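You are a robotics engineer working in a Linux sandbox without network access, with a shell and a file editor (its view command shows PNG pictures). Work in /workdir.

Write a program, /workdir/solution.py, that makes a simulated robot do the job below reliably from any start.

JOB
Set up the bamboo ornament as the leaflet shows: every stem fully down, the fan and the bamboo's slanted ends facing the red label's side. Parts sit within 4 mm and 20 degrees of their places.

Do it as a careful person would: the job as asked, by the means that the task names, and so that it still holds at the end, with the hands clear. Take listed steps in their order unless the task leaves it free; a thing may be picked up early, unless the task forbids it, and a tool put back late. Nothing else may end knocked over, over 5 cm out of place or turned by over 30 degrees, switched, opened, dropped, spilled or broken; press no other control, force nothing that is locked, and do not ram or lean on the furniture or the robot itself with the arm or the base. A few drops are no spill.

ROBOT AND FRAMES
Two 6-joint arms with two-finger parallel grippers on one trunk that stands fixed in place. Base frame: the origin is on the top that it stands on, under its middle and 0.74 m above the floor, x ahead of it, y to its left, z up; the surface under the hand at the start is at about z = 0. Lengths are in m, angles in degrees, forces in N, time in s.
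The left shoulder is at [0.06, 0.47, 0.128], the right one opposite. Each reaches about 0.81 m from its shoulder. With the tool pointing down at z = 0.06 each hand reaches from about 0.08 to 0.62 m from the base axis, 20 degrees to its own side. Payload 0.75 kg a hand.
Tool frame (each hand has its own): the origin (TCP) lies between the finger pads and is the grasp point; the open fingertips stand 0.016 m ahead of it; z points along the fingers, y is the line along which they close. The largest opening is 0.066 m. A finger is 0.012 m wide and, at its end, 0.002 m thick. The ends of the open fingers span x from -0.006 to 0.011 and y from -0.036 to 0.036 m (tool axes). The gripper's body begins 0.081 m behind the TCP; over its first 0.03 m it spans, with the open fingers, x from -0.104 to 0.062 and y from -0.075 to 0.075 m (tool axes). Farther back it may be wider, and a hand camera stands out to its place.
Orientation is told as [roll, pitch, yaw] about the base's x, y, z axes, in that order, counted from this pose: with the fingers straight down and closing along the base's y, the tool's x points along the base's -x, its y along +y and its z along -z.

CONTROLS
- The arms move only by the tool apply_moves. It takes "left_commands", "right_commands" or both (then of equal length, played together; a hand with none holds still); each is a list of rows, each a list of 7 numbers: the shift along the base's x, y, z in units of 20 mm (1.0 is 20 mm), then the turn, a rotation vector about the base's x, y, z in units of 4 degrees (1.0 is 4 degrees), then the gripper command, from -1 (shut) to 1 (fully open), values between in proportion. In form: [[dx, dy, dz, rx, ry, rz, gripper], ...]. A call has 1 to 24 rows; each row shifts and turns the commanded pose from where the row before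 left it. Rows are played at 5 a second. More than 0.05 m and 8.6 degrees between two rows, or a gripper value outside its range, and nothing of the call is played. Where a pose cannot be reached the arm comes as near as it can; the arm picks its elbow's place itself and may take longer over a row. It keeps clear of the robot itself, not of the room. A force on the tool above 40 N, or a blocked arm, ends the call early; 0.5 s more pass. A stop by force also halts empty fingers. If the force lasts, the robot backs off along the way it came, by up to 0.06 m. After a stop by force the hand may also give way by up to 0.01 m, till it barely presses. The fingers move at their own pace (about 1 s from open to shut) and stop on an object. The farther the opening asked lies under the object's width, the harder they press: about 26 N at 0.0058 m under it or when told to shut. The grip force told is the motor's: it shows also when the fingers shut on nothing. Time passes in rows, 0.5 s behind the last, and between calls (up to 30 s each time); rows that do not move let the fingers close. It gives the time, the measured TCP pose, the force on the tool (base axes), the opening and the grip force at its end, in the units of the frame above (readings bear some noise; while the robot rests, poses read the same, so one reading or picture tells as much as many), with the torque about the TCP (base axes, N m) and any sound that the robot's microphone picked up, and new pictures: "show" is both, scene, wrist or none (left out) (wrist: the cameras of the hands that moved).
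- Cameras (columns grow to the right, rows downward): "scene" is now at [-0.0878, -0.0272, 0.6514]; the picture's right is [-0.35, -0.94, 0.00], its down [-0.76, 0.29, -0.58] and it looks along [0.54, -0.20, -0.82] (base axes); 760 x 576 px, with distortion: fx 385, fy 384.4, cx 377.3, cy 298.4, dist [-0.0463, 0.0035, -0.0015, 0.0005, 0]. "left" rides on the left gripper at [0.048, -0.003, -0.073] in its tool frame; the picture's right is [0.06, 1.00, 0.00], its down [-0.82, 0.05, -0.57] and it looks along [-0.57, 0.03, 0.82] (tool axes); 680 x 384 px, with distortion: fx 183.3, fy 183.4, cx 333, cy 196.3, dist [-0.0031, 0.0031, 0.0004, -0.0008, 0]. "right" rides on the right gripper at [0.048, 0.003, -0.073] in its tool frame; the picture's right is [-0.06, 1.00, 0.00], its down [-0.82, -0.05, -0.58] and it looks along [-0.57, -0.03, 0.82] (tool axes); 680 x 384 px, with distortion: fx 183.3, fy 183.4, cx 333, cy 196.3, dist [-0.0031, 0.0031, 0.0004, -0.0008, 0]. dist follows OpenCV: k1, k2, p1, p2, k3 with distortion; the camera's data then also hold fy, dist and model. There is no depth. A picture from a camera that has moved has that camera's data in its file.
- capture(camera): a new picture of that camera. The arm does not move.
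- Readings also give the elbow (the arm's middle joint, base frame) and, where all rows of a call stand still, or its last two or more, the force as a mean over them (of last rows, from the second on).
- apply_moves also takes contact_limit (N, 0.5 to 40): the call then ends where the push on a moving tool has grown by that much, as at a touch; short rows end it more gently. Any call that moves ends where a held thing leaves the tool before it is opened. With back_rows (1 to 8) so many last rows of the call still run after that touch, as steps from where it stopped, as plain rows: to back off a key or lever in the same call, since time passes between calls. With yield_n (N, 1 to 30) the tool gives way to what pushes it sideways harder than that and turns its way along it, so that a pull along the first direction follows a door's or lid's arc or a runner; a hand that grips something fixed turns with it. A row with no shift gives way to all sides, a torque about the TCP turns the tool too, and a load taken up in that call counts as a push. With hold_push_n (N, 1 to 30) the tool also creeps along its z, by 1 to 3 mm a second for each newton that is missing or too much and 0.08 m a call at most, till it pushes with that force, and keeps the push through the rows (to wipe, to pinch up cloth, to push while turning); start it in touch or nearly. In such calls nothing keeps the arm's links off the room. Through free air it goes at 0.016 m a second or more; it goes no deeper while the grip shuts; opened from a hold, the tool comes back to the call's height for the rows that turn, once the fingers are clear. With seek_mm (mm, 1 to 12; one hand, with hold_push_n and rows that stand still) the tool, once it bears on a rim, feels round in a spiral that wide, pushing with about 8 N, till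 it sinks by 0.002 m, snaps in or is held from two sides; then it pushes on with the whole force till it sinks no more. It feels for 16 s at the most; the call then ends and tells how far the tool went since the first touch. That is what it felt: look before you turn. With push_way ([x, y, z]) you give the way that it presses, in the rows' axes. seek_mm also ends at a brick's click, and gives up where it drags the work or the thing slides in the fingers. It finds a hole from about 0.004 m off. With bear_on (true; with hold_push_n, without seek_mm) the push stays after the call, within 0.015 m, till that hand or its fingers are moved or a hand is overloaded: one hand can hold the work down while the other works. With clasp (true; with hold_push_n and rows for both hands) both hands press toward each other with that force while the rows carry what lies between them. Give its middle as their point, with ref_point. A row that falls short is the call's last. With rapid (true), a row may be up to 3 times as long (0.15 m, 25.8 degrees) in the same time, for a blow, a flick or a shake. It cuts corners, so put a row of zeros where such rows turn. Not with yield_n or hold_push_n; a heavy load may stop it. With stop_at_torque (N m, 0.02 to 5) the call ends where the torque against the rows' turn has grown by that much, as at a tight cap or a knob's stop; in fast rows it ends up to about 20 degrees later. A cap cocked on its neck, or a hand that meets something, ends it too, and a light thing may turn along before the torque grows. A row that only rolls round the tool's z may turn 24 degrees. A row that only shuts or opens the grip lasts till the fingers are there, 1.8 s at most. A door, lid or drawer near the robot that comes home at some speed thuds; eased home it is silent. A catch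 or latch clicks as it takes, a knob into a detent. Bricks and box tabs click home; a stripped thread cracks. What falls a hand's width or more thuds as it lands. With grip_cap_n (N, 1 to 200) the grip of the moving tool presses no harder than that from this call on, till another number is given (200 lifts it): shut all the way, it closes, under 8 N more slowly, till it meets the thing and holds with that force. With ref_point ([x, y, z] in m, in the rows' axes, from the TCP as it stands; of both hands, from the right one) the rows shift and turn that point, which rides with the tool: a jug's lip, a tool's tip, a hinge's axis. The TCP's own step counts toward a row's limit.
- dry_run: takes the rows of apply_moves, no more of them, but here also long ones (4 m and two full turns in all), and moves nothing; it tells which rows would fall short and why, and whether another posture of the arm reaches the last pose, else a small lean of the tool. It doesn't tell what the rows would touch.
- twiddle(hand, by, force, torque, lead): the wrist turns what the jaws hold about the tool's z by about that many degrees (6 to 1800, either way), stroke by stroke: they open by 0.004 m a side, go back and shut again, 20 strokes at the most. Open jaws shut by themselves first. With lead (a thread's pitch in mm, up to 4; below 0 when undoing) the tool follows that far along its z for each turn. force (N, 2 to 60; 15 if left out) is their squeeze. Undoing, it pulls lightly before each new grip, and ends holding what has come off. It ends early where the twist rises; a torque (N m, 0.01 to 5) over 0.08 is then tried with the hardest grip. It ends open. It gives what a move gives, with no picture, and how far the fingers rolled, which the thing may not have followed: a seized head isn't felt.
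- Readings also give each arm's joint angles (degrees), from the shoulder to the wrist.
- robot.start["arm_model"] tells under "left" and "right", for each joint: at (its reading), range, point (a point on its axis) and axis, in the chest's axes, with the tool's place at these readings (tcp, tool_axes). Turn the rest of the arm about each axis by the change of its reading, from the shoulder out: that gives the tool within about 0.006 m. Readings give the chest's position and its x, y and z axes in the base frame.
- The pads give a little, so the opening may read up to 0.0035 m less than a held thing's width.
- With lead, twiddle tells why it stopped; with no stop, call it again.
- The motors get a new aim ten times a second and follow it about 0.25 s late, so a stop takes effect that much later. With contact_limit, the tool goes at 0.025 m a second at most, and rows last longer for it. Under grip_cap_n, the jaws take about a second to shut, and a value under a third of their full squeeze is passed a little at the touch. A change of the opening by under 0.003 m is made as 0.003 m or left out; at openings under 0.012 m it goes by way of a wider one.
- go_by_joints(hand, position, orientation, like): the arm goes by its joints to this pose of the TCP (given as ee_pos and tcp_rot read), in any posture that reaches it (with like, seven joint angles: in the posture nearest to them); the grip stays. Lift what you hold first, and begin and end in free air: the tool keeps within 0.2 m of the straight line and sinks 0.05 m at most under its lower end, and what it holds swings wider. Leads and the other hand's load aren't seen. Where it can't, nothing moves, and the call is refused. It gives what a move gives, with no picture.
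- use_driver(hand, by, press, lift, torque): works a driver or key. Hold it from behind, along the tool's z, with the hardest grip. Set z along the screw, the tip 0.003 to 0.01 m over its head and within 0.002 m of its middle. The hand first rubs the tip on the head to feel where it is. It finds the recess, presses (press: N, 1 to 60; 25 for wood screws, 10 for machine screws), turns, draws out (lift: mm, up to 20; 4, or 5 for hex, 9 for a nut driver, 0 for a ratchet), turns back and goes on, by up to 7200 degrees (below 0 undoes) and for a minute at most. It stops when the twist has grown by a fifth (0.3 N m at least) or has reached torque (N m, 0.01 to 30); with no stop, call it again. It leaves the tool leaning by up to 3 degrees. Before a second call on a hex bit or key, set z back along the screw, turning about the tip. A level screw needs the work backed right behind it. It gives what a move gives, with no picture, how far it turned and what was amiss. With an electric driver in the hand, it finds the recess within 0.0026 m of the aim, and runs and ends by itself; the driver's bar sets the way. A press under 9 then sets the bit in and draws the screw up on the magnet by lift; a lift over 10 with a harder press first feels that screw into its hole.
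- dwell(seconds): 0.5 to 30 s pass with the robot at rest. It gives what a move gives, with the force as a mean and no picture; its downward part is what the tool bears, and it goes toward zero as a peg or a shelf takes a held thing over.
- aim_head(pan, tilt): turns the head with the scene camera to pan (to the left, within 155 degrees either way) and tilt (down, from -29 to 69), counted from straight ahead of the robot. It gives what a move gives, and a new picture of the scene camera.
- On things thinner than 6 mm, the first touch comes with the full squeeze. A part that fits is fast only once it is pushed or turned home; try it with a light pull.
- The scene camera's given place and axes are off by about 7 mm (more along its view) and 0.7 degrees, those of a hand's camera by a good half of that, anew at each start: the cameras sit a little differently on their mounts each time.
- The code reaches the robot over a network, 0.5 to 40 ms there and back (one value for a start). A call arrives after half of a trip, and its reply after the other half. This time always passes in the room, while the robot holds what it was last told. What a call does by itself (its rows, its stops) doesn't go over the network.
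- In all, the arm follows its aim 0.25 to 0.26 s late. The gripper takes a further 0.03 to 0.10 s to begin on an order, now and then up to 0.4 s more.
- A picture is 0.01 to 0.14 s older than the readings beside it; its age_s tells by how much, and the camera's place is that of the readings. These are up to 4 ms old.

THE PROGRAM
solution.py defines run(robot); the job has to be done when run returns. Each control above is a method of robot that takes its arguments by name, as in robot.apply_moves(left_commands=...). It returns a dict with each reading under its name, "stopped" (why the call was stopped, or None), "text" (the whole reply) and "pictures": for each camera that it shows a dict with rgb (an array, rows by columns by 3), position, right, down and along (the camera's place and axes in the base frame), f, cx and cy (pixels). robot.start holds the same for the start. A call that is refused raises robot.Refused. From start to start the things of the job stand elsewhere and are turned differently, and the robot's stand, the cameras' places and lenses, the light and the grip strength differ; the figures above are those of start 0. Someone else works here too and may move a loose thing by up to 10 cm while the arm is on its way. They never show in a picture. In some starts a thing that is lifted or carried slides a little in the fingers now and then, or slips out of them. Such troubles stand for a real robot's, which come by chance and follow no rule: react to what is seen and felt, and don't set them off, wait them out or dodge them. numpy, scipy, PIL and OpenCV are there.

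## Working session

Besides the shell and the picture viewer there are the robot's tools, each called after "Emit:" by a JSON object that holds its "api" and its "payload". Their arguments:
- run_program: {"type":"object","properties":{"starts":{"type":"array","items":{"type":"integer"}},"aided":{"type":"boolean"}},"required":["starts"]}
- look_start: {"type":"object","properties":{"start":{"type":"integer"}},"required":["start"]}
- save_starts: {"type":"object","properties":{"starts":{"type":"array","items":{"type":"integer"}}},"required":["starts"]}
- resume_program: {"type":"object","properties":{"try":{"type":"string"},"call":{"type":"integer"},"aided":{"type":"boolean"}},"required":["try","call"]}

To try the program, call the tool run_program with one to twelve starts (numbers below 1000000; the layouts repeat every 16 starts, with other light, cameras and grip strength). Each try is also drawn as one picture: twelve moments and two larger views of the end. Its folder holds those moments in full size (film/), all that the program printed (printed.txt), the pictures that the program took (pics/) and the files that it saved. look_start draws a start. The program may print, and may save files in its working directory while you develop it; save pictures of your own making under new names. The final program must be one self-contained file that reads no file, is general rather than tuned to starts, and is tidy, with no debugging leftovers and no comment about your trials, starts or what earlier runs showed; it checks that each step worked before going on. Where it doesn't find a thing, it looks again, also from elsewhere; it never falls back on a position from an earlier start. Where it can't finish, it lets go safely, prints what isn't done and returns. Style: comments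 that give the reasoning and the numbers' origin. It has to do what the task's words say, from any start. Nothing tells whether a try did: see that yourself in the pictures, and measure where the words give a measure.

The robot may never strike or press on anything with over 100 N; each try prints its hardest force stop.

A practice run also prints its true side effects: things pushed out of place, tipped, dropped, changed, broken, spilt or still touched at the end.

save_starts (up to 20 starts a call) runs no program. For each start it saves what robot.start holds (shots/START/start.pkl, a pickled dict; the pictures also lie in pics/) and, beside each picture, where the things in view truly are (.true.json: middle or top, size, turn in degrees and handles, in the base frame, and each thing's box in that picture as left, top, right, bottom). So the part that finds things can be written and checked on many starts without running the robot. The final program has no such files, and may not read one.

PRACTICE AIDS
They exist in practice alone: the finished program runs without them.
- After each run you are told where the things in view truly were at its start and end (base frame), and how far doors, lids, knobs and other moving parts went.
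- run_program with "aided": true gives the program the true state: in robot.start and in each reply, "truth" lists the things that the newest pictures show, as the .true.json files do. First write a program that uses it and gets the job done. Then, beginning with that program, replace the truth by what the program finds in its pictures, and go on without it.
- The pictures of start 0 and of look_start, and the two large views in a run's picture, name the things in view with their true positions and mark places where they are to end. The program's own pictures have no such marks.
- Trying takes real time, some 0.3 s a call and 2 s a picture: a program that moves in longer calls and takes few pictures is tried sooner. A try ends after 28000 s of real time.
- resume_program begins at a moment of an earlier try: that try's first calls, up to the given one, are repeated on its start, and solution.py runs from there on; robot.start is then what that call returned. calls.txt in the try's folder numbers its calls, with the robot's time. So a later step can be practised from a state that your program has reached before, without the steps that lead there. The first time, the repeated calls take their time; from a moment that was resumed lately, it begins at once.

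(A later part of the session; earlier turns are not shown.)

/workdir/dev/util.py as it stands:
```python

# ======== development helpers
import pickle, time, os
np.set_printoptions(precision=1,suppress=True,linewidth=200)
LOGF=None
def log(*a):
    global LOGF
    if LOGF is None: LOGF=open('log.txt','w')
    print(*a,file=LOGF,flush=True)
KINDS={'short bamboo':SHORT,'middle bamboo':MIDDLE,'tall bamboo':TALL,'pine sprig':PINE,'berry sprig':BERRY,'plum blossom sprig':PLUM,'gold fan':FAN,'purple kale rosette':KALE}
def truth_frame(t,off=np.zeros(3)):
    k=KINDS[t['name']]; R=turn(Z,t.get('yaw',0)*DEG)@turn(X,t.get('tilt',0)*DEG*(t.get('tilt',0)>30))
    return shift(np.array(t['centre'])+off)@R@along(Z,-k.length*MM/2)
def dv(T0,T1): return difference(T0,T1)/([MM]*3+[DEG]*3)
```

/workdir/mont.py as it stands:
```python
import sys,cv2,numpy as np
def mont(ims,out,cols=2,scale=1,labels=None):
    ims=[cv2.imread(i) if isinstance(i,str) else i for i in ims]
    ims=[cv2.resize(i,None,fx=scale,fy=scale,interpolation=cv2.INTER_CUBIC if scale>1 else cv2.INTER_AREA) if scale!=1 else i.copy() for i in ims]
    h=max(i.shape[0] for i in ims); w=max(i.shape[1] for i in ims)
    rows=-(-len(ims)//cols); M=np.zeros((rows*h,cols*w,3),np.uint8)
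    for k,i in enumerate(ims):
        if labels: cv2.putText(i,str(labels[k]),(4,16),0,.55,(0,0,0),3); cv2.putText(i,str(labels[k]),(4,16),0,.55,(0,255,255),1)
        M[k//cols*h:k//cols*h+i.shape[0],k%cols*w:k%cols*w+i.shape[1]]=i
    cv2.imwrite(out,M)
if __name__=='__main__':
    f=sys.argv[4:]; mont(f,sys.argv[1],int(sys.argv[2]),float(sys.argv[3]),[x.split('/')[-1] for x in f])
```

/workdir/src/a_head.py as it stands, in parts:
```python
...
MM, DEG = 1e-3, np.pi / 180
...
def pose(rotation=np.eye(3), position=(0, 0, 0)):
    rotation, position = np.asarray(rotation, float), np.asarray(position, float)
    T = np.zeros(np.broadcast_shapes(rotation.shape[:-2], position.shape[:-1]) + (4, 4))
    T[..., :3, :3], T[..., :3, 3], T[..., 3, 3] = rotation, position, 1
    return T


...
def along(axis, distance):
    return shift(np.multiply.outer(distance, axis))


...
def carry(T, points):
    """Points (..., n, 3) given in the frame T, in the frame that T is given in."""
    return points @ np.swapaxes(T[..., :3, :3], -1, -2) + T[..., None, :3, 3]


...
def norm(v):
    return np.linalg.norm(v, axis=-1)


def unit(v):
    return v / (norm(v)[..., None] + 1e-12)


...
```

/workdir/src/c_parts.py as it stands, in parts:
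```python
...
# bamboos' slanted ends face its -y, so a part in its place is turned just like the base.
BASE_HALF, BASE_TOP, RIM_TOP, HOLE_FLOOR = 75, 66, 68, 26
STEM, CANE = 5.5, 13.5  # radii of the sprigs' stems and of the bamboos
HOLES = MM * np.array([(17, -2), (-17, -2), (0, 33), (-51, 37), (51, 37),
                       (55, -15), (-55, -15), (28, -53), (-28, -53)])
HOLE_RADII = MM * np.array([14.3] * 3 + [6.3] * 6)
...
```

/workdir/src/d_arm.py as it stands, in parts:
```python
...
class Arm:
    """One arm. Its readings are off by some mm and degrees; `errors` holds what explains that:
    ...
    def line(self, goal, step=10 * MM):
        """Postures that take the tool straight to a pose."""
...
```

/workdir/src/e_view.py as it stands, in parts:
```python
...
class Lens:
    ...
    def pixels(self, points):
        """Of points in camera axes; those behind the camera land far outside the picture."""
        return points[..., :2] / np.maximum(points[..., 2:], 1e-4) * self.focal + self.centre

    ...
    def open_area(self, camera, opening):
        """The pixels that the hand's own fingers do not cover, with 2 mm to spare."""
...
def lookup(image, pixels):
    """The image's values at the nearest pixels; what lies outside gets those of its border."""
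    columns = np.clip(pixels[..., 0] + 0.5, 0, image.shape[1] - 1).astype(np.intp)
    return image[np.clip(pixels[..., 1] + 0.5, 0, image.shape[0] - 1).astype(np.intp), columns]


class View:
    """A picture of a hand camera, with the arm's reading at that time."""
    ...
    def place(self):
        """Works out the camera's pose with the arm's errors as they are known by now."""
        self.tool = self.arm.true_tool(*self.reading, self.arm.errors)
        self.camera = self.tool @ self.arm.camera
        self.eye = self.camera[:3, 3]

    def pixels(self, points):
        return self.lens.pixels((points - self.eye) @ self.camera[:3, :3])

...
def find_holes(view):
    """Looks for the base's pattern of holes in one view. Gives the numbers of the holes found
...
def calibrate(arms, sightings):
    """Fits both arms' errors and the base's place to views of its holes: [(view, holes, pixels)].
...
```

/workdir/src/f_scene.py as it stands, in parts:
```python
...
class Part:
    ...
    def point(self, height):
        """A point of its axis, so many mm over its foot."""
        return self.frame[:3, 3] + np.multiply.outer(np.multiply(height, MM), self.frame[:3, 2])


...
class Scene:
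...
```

View /workdir/v/m.png

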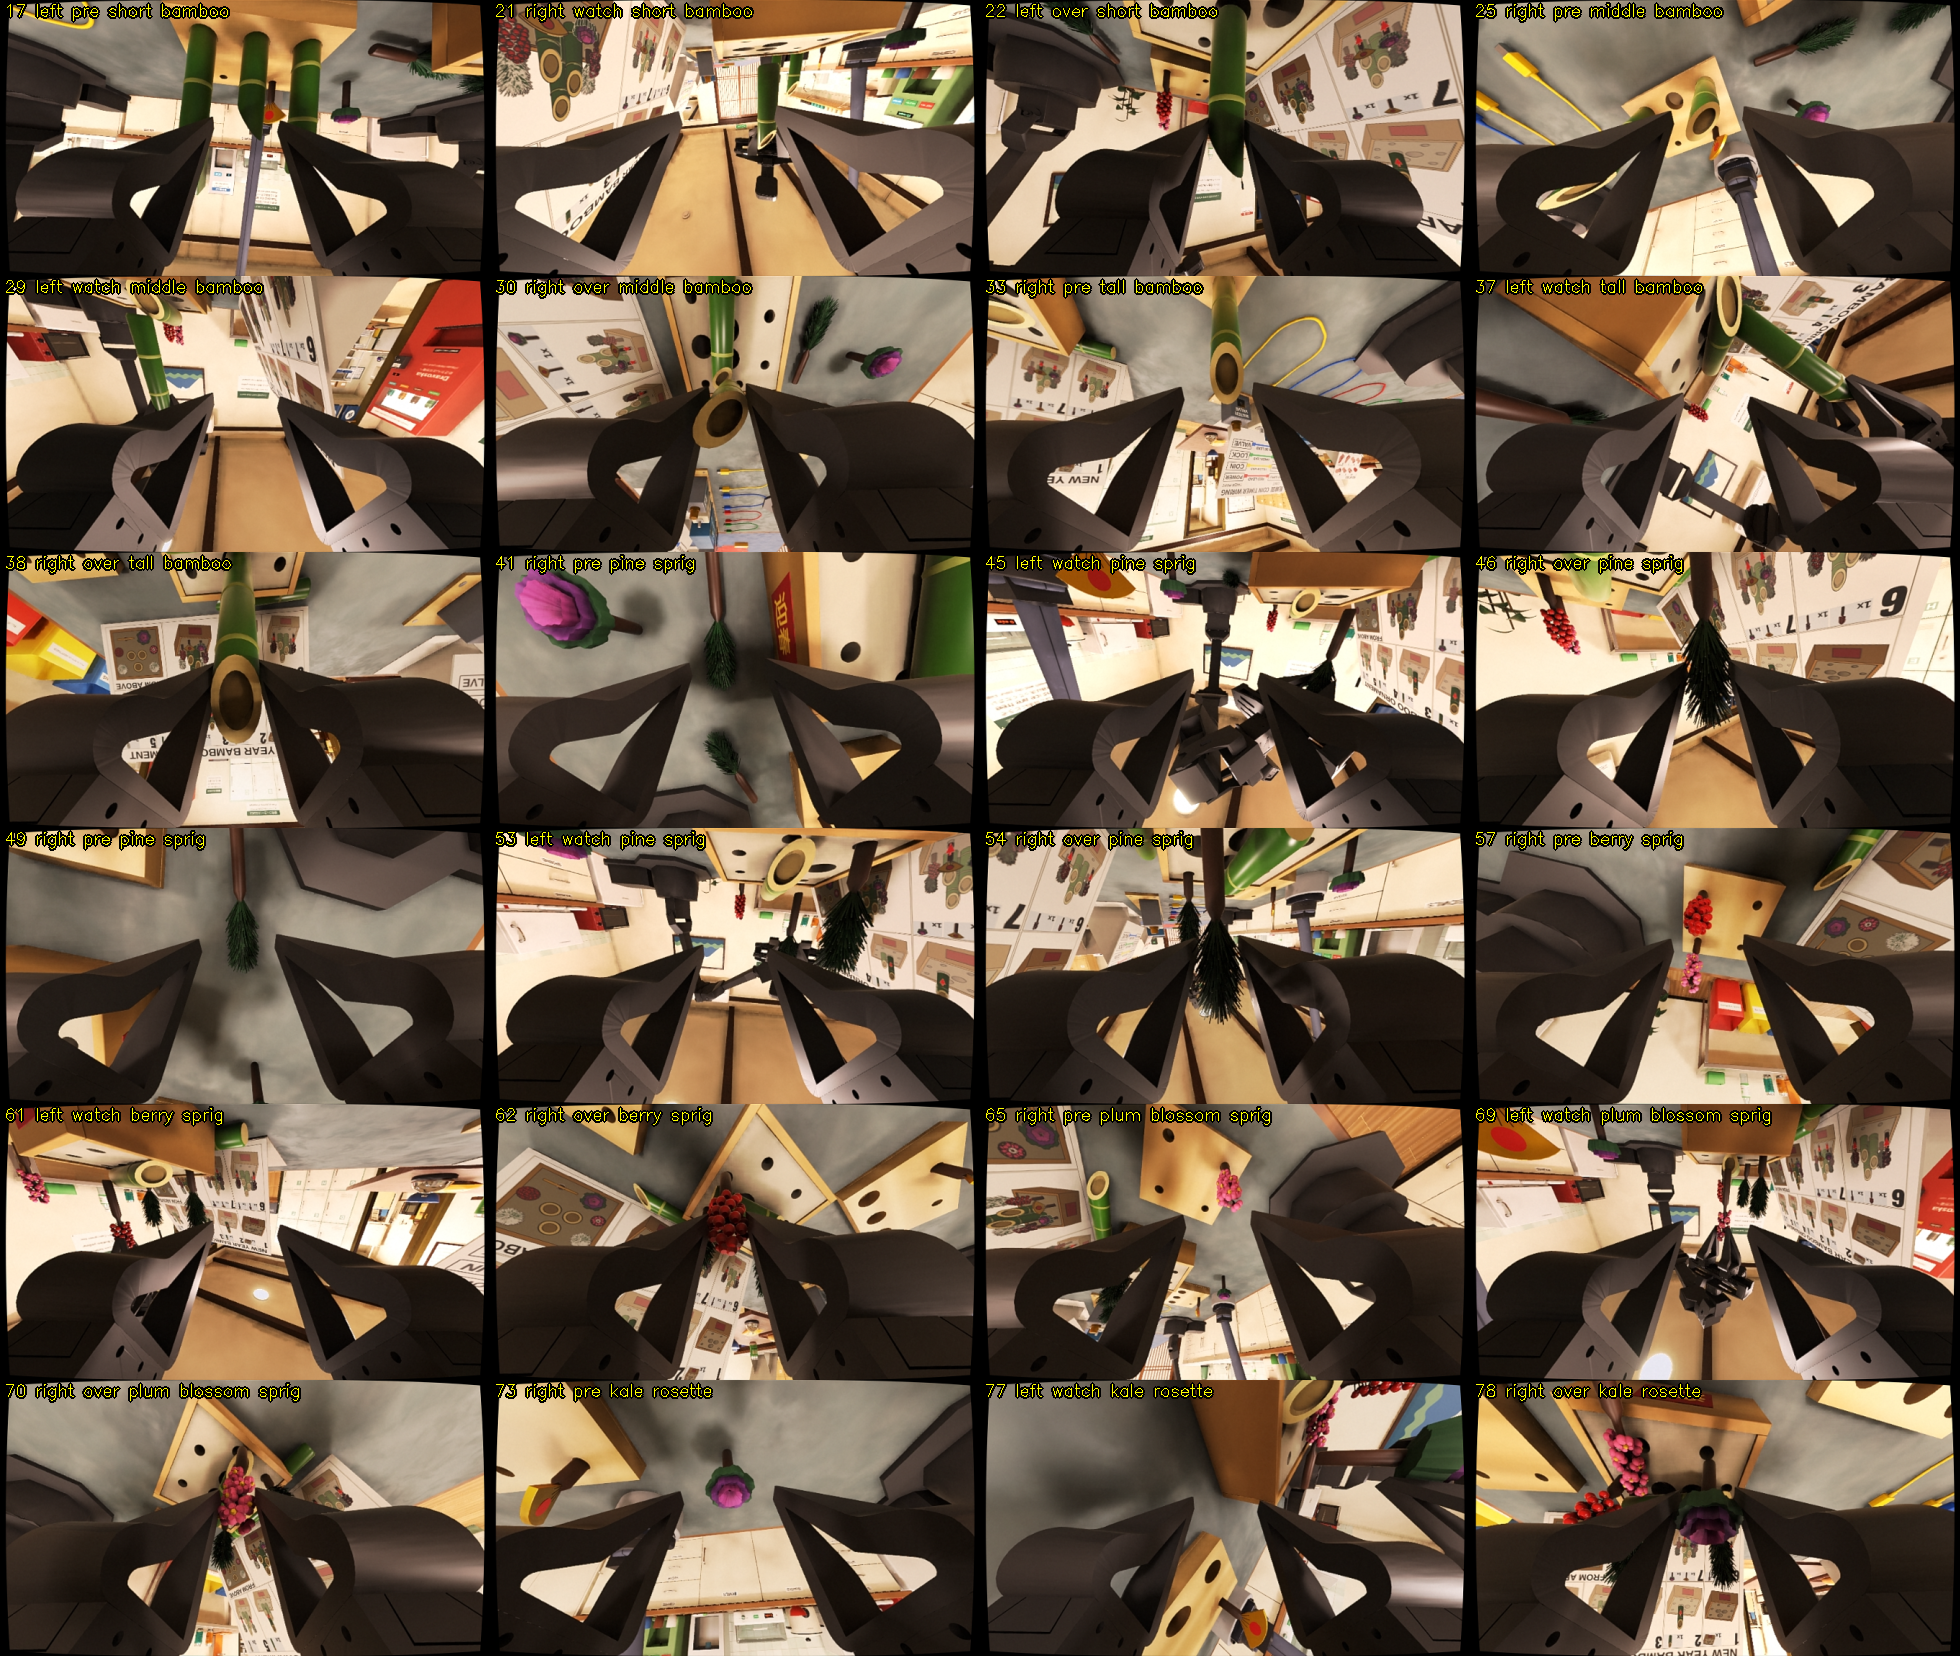

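```bash
cd /workdir; cat > lib.py <<'E'
import pickle,sys,time,types,glob
exec(''.join(open(f).read() for f in sorted(glob.glob('/workdir/src/[a-z]_*.py'))+['/workdir/dev/util.py']))
from mont import mont
def load(r):
    D=pickle.load(open(f'/workdir/runs/{r}/views.pkl','rb')); rob=types.SimpleNamespace(start=D['start']); scene=Scene()
    arms={s:Arm(rob,s,scene) for s in('right','left')}; arms['right'].other,arms['left'].other=arms['left'],arms['right']
    for s in arms: arms[s].errors=D['errors'][s]
    V=[]
    for d in D['views']:
        v=View.__new__(View); v.arm=arms[d['side']]; v.lens=v.arm.lens; v.__dict__.update({k:d[k] for k in d if k!='side'}); v.place(); V.append(v)
    scene.base=D['base']; return scene,arms,V
def rect(v,frame,x,y,res=.25):
    xs=np.arange(x[0],x[1],res); ys=np.arange(y[1],y[0],-res); P=np.stack([*np.meshgrid(xs,ys),np.zeros((len(ys),len(xs)))],-1)*MM
    uv=v.pixels(carry(frame,P.reshape(-1,3))).reshape(len(ys),len(xs),2).astype(np.float32)
    return cv2.remap(v.rgb[...,::-1].copy(),uv[...,0],uv[...,1],cv2.INTER_CUBIC)
def ticks(im,x,y,res=.25,step=10):
    im=im.copy()
    for t in range(int(np.ceil(x[0]/step))*step,int(x[1]),step):
        c=int((t-x[0])/res); cv2.line(im,(c,im.shape[0]-8),(c,im.shape[0]),(255,255,0),1); cv2.putText(im,str(t),(c-8,im.shape[0]-10),0,.3,(255,255,0),1)
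    for t in range(int(np.ceil(y[0]/step))*step,int(y[1]),step):
        r=int((y[1]-t)/res); cv2.line(im,(0,r),(8,r),(255,255,0),1); cv2.putText(im,str(t),(10,r+3),0,.3,(255,255,0),1)
    return im
E
cat > t5.py <<'E'
from lib import *
ims=[]
for r in ['007_start0','007_start15']:
    sc,arms,V=load(r); V=[v for v in V if v.tag=='survey' and v.arm.side=='right']
    for z in (66,68):
        R=np.median([rect(v,sc.base@along(Z,z*MM),(-90,90),(-85,95)) for v in V],0).astype(np.uint8); ims.append(ticks(R,(-90,90),(-85,95)))
        g=R.astype(float); 
        if z==68:
            row=g[300:340].mean(0); col=g[:,480:520].mean(1)
            for name,p,c in(('x',row,np.arange(-90,90,.25)),('y',col,np.arange(95,-85,-.25))):
                d=norm(np.diff(p,axis=0)); pk=[i for i in range(3,len(d)-3) if d[i]==d[i-3:i+4].max() and d[i]>3 and abs(c[i])>58]
                print(r,name,[(round((c[i]+c[i+1])/2,1),round(d[i])) for i in pk])
mont(ims,'v/m.png',2)
E
python3 t5.py
```

```text
007_start0 x [(np.float64(-75.4), 13), (np.float64(-68.1), 23), (np.float64(-65.6), 26), (np.float64(-63.9), 17), (np.float64(66.4), 21), (np.float64(75.1), 26), (np.float64(77.6), 3)]
007_start0 y [(np.float64(80.4), 16), (np.float64(73.1), 4), (np.float64(68.4), 20), (np.float64(60.6), 35), (np.float64(59.1), 21), (np.float64(-58.9), 12), (np.float64(-72.9), 19), (np.float64(-74.6), 20), (np.float64(-82.4), 19)]
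007_start15 x [(np.float64(-75.6), 14), (np.float64(-67.6), 25), (np.float64(-65.6), 33), (np.float64(65.9), 10), (np.float64(68.1), 7), (np.float64(74.6), 25), (np.float64(77.4), 4)]
007_start15 y [(np.float64(92.1), 6), (np.float64(90.4), 19), (np.float64(88.4), 3), (np.float64(86.1), 9), (np.float64(81.4), 5), (np.float64(71.4), 7), (np.float64(68.4), 21), (np.float64(60.6), 19), (np.float64(58.4), 23), (np.float64(-72.1), 15), (np.float64(-74.6), 16), (np.float64(-81.6), 31)]
```

View /workdir/v/m.png

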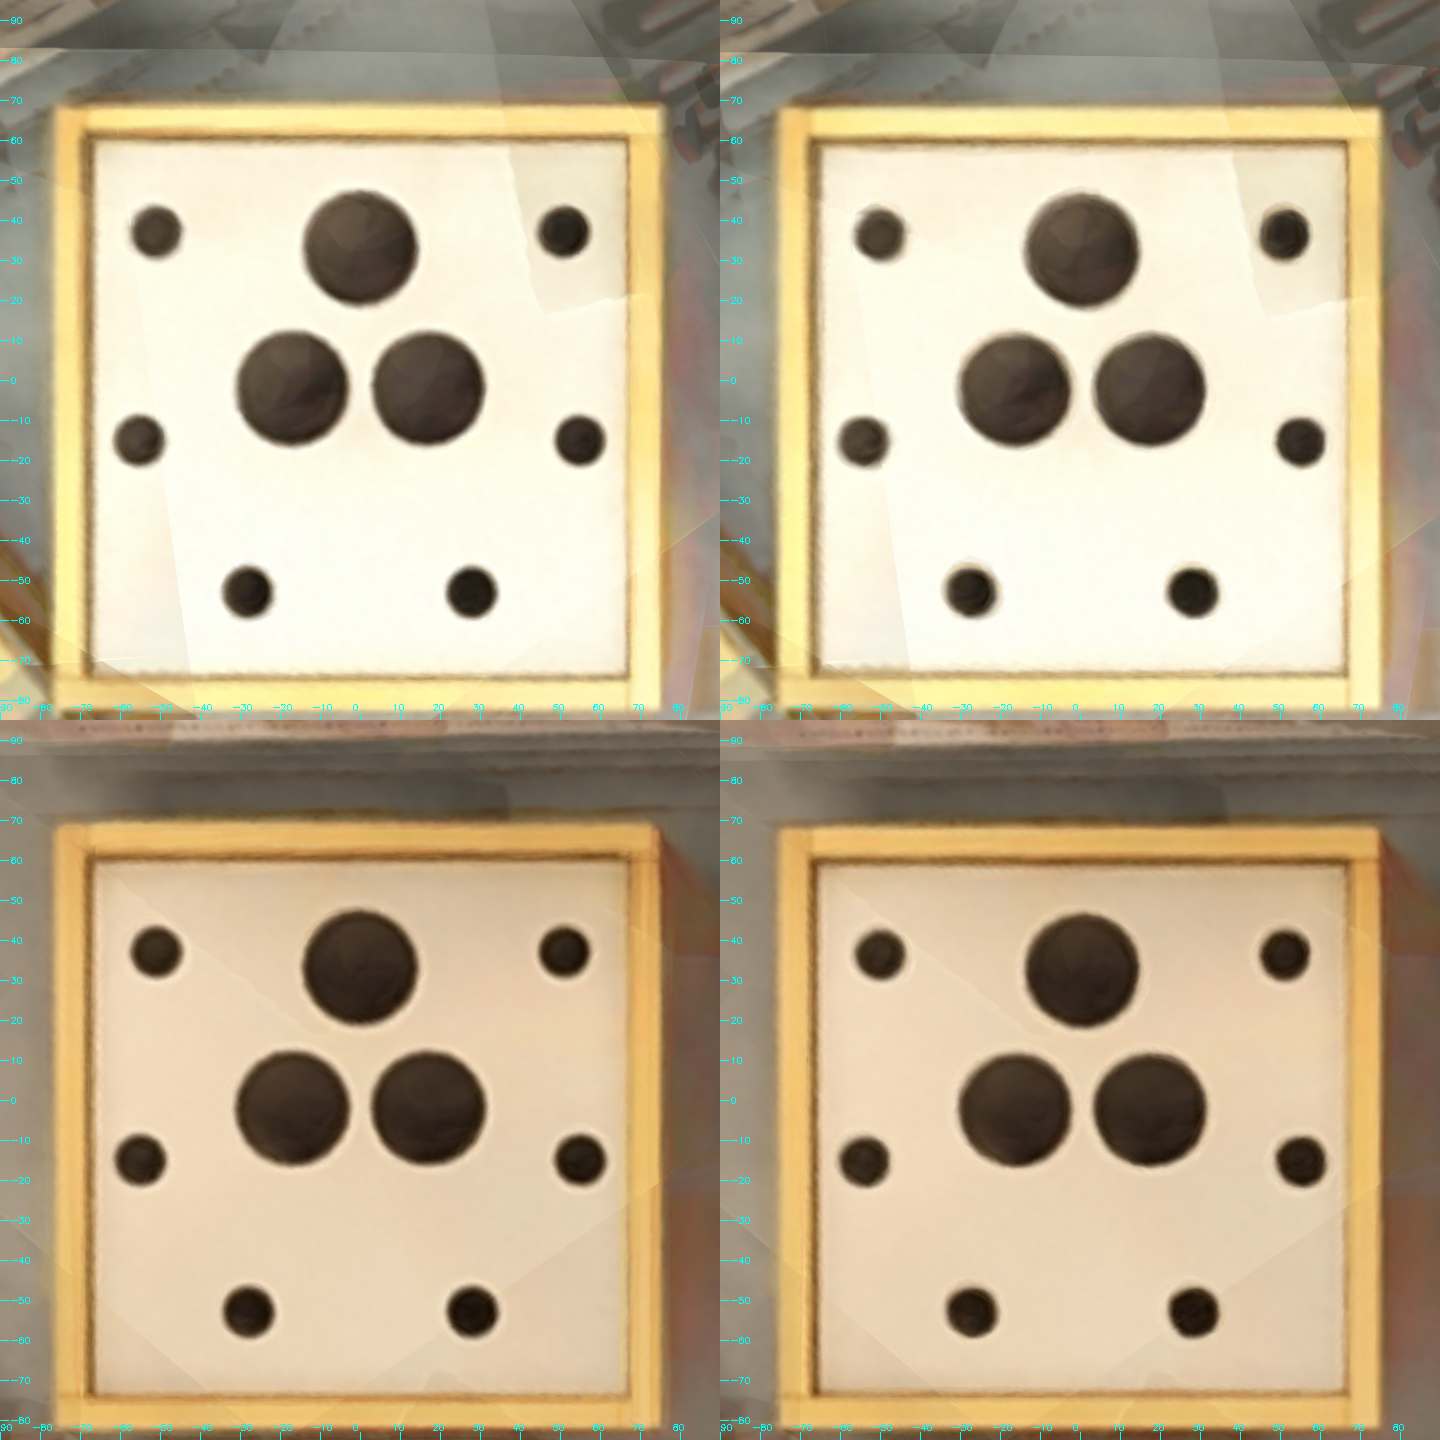

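```bash
cd /workdir; python3 - <<'E'
s=open('src/c_parts.py').read()
s=s.replace("75, 66, 68, 26","75, 65, 68, 35").replace("""[(17, -2), (-17, -2), (0, 33), (-51, 37), (51, 37),
                       (55, -15), (-55, -15), (28, -53), (-28, -53)]""","""[(17, 5), (-17, 5), (0, 40), (-51, 44), (51, 44),
                       (55, -8), (-55, -8), (28, -46), (-28, -46)]""")
open('src/c_parts.py','w').write(s)
s=open('lib.py').read()
s+='''
def recal(sc,arms,V):
    S=[(v,*h) for v in V if v.tag=='survey' for h in [find_holes(v)] if h]; sc.base,m=calibrate([arms['right'],arms['left']],S)
    for v in V: v.place()
    b=[t for v in V for t in v.truth or [] if t['name']=='ornament base']
    if b: sc.off=sc.base[:3,3]-np.array(b[0]['centre'])*[1,1,0]
'''
open('lib.py','w').write(s)
E
cat > t6.py <<'E'
from lib import *
C={}
for r in ['007_start0','007_start15']:
    sc,arms,V=load(r); recal(sc,arms,V); print(sc.off/MM)
    for i,v in enumerate(V):
        for t in v.truth:
            if t['name'] in KINDS and (t['tilt']<1 or 88<t['tilt']<92):
                k=KINDS[t['name']]; f=truth_frame(t,sc.off); p=Part(k,f); pts=p.point(np.linspace(22,k.length,6)); w=v.eye-pts.mean(0)
                if lookup(v.lens.open_area(v.arm.camera,v.opening),v.pixels(pts)).all():
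                    n=unit(w-f[:3,2]*(w@f[:3,2])); F=pose(np.c_[np.cross(f[:3,2],n),f[:3,2],n],f[:3,3])
                    az=np.arctan2(n@f[:3,0],-n@f[:3,1])/DEG
                    C.setdefault(k.name,[]).append((norm(np.cross(unit(w),f[:3,2]))**2/norm(w),ticks(rect(v,F,(-32,32),(-5,k.length+8),.3),(-32,32),(-5,k.length+8),.3),f'{r[-2:]}:{i} {az:.0f}'))
for out,names in(('v/a.png',['pine sprig','berry sprig','plum blossom sprig','kale rosette']),('v/b.png',['short bamboo','middle bamboo','gold fan'])):
    ims=[];lab=[]
    for n in names:
        c=sorted(C[n],key=lambda c:-c[0])[:9]; c+=[c[-1]]*(9-len(c)); ims+=[x[1] for x in c]; lab+=[x[2] for x in c]
    mont(ims,out,9,1,lab)
E
python3 t6.py
```

```text
[ 1.5 -1.   0. ]
[ 2.3 -1.9  0. ]
```

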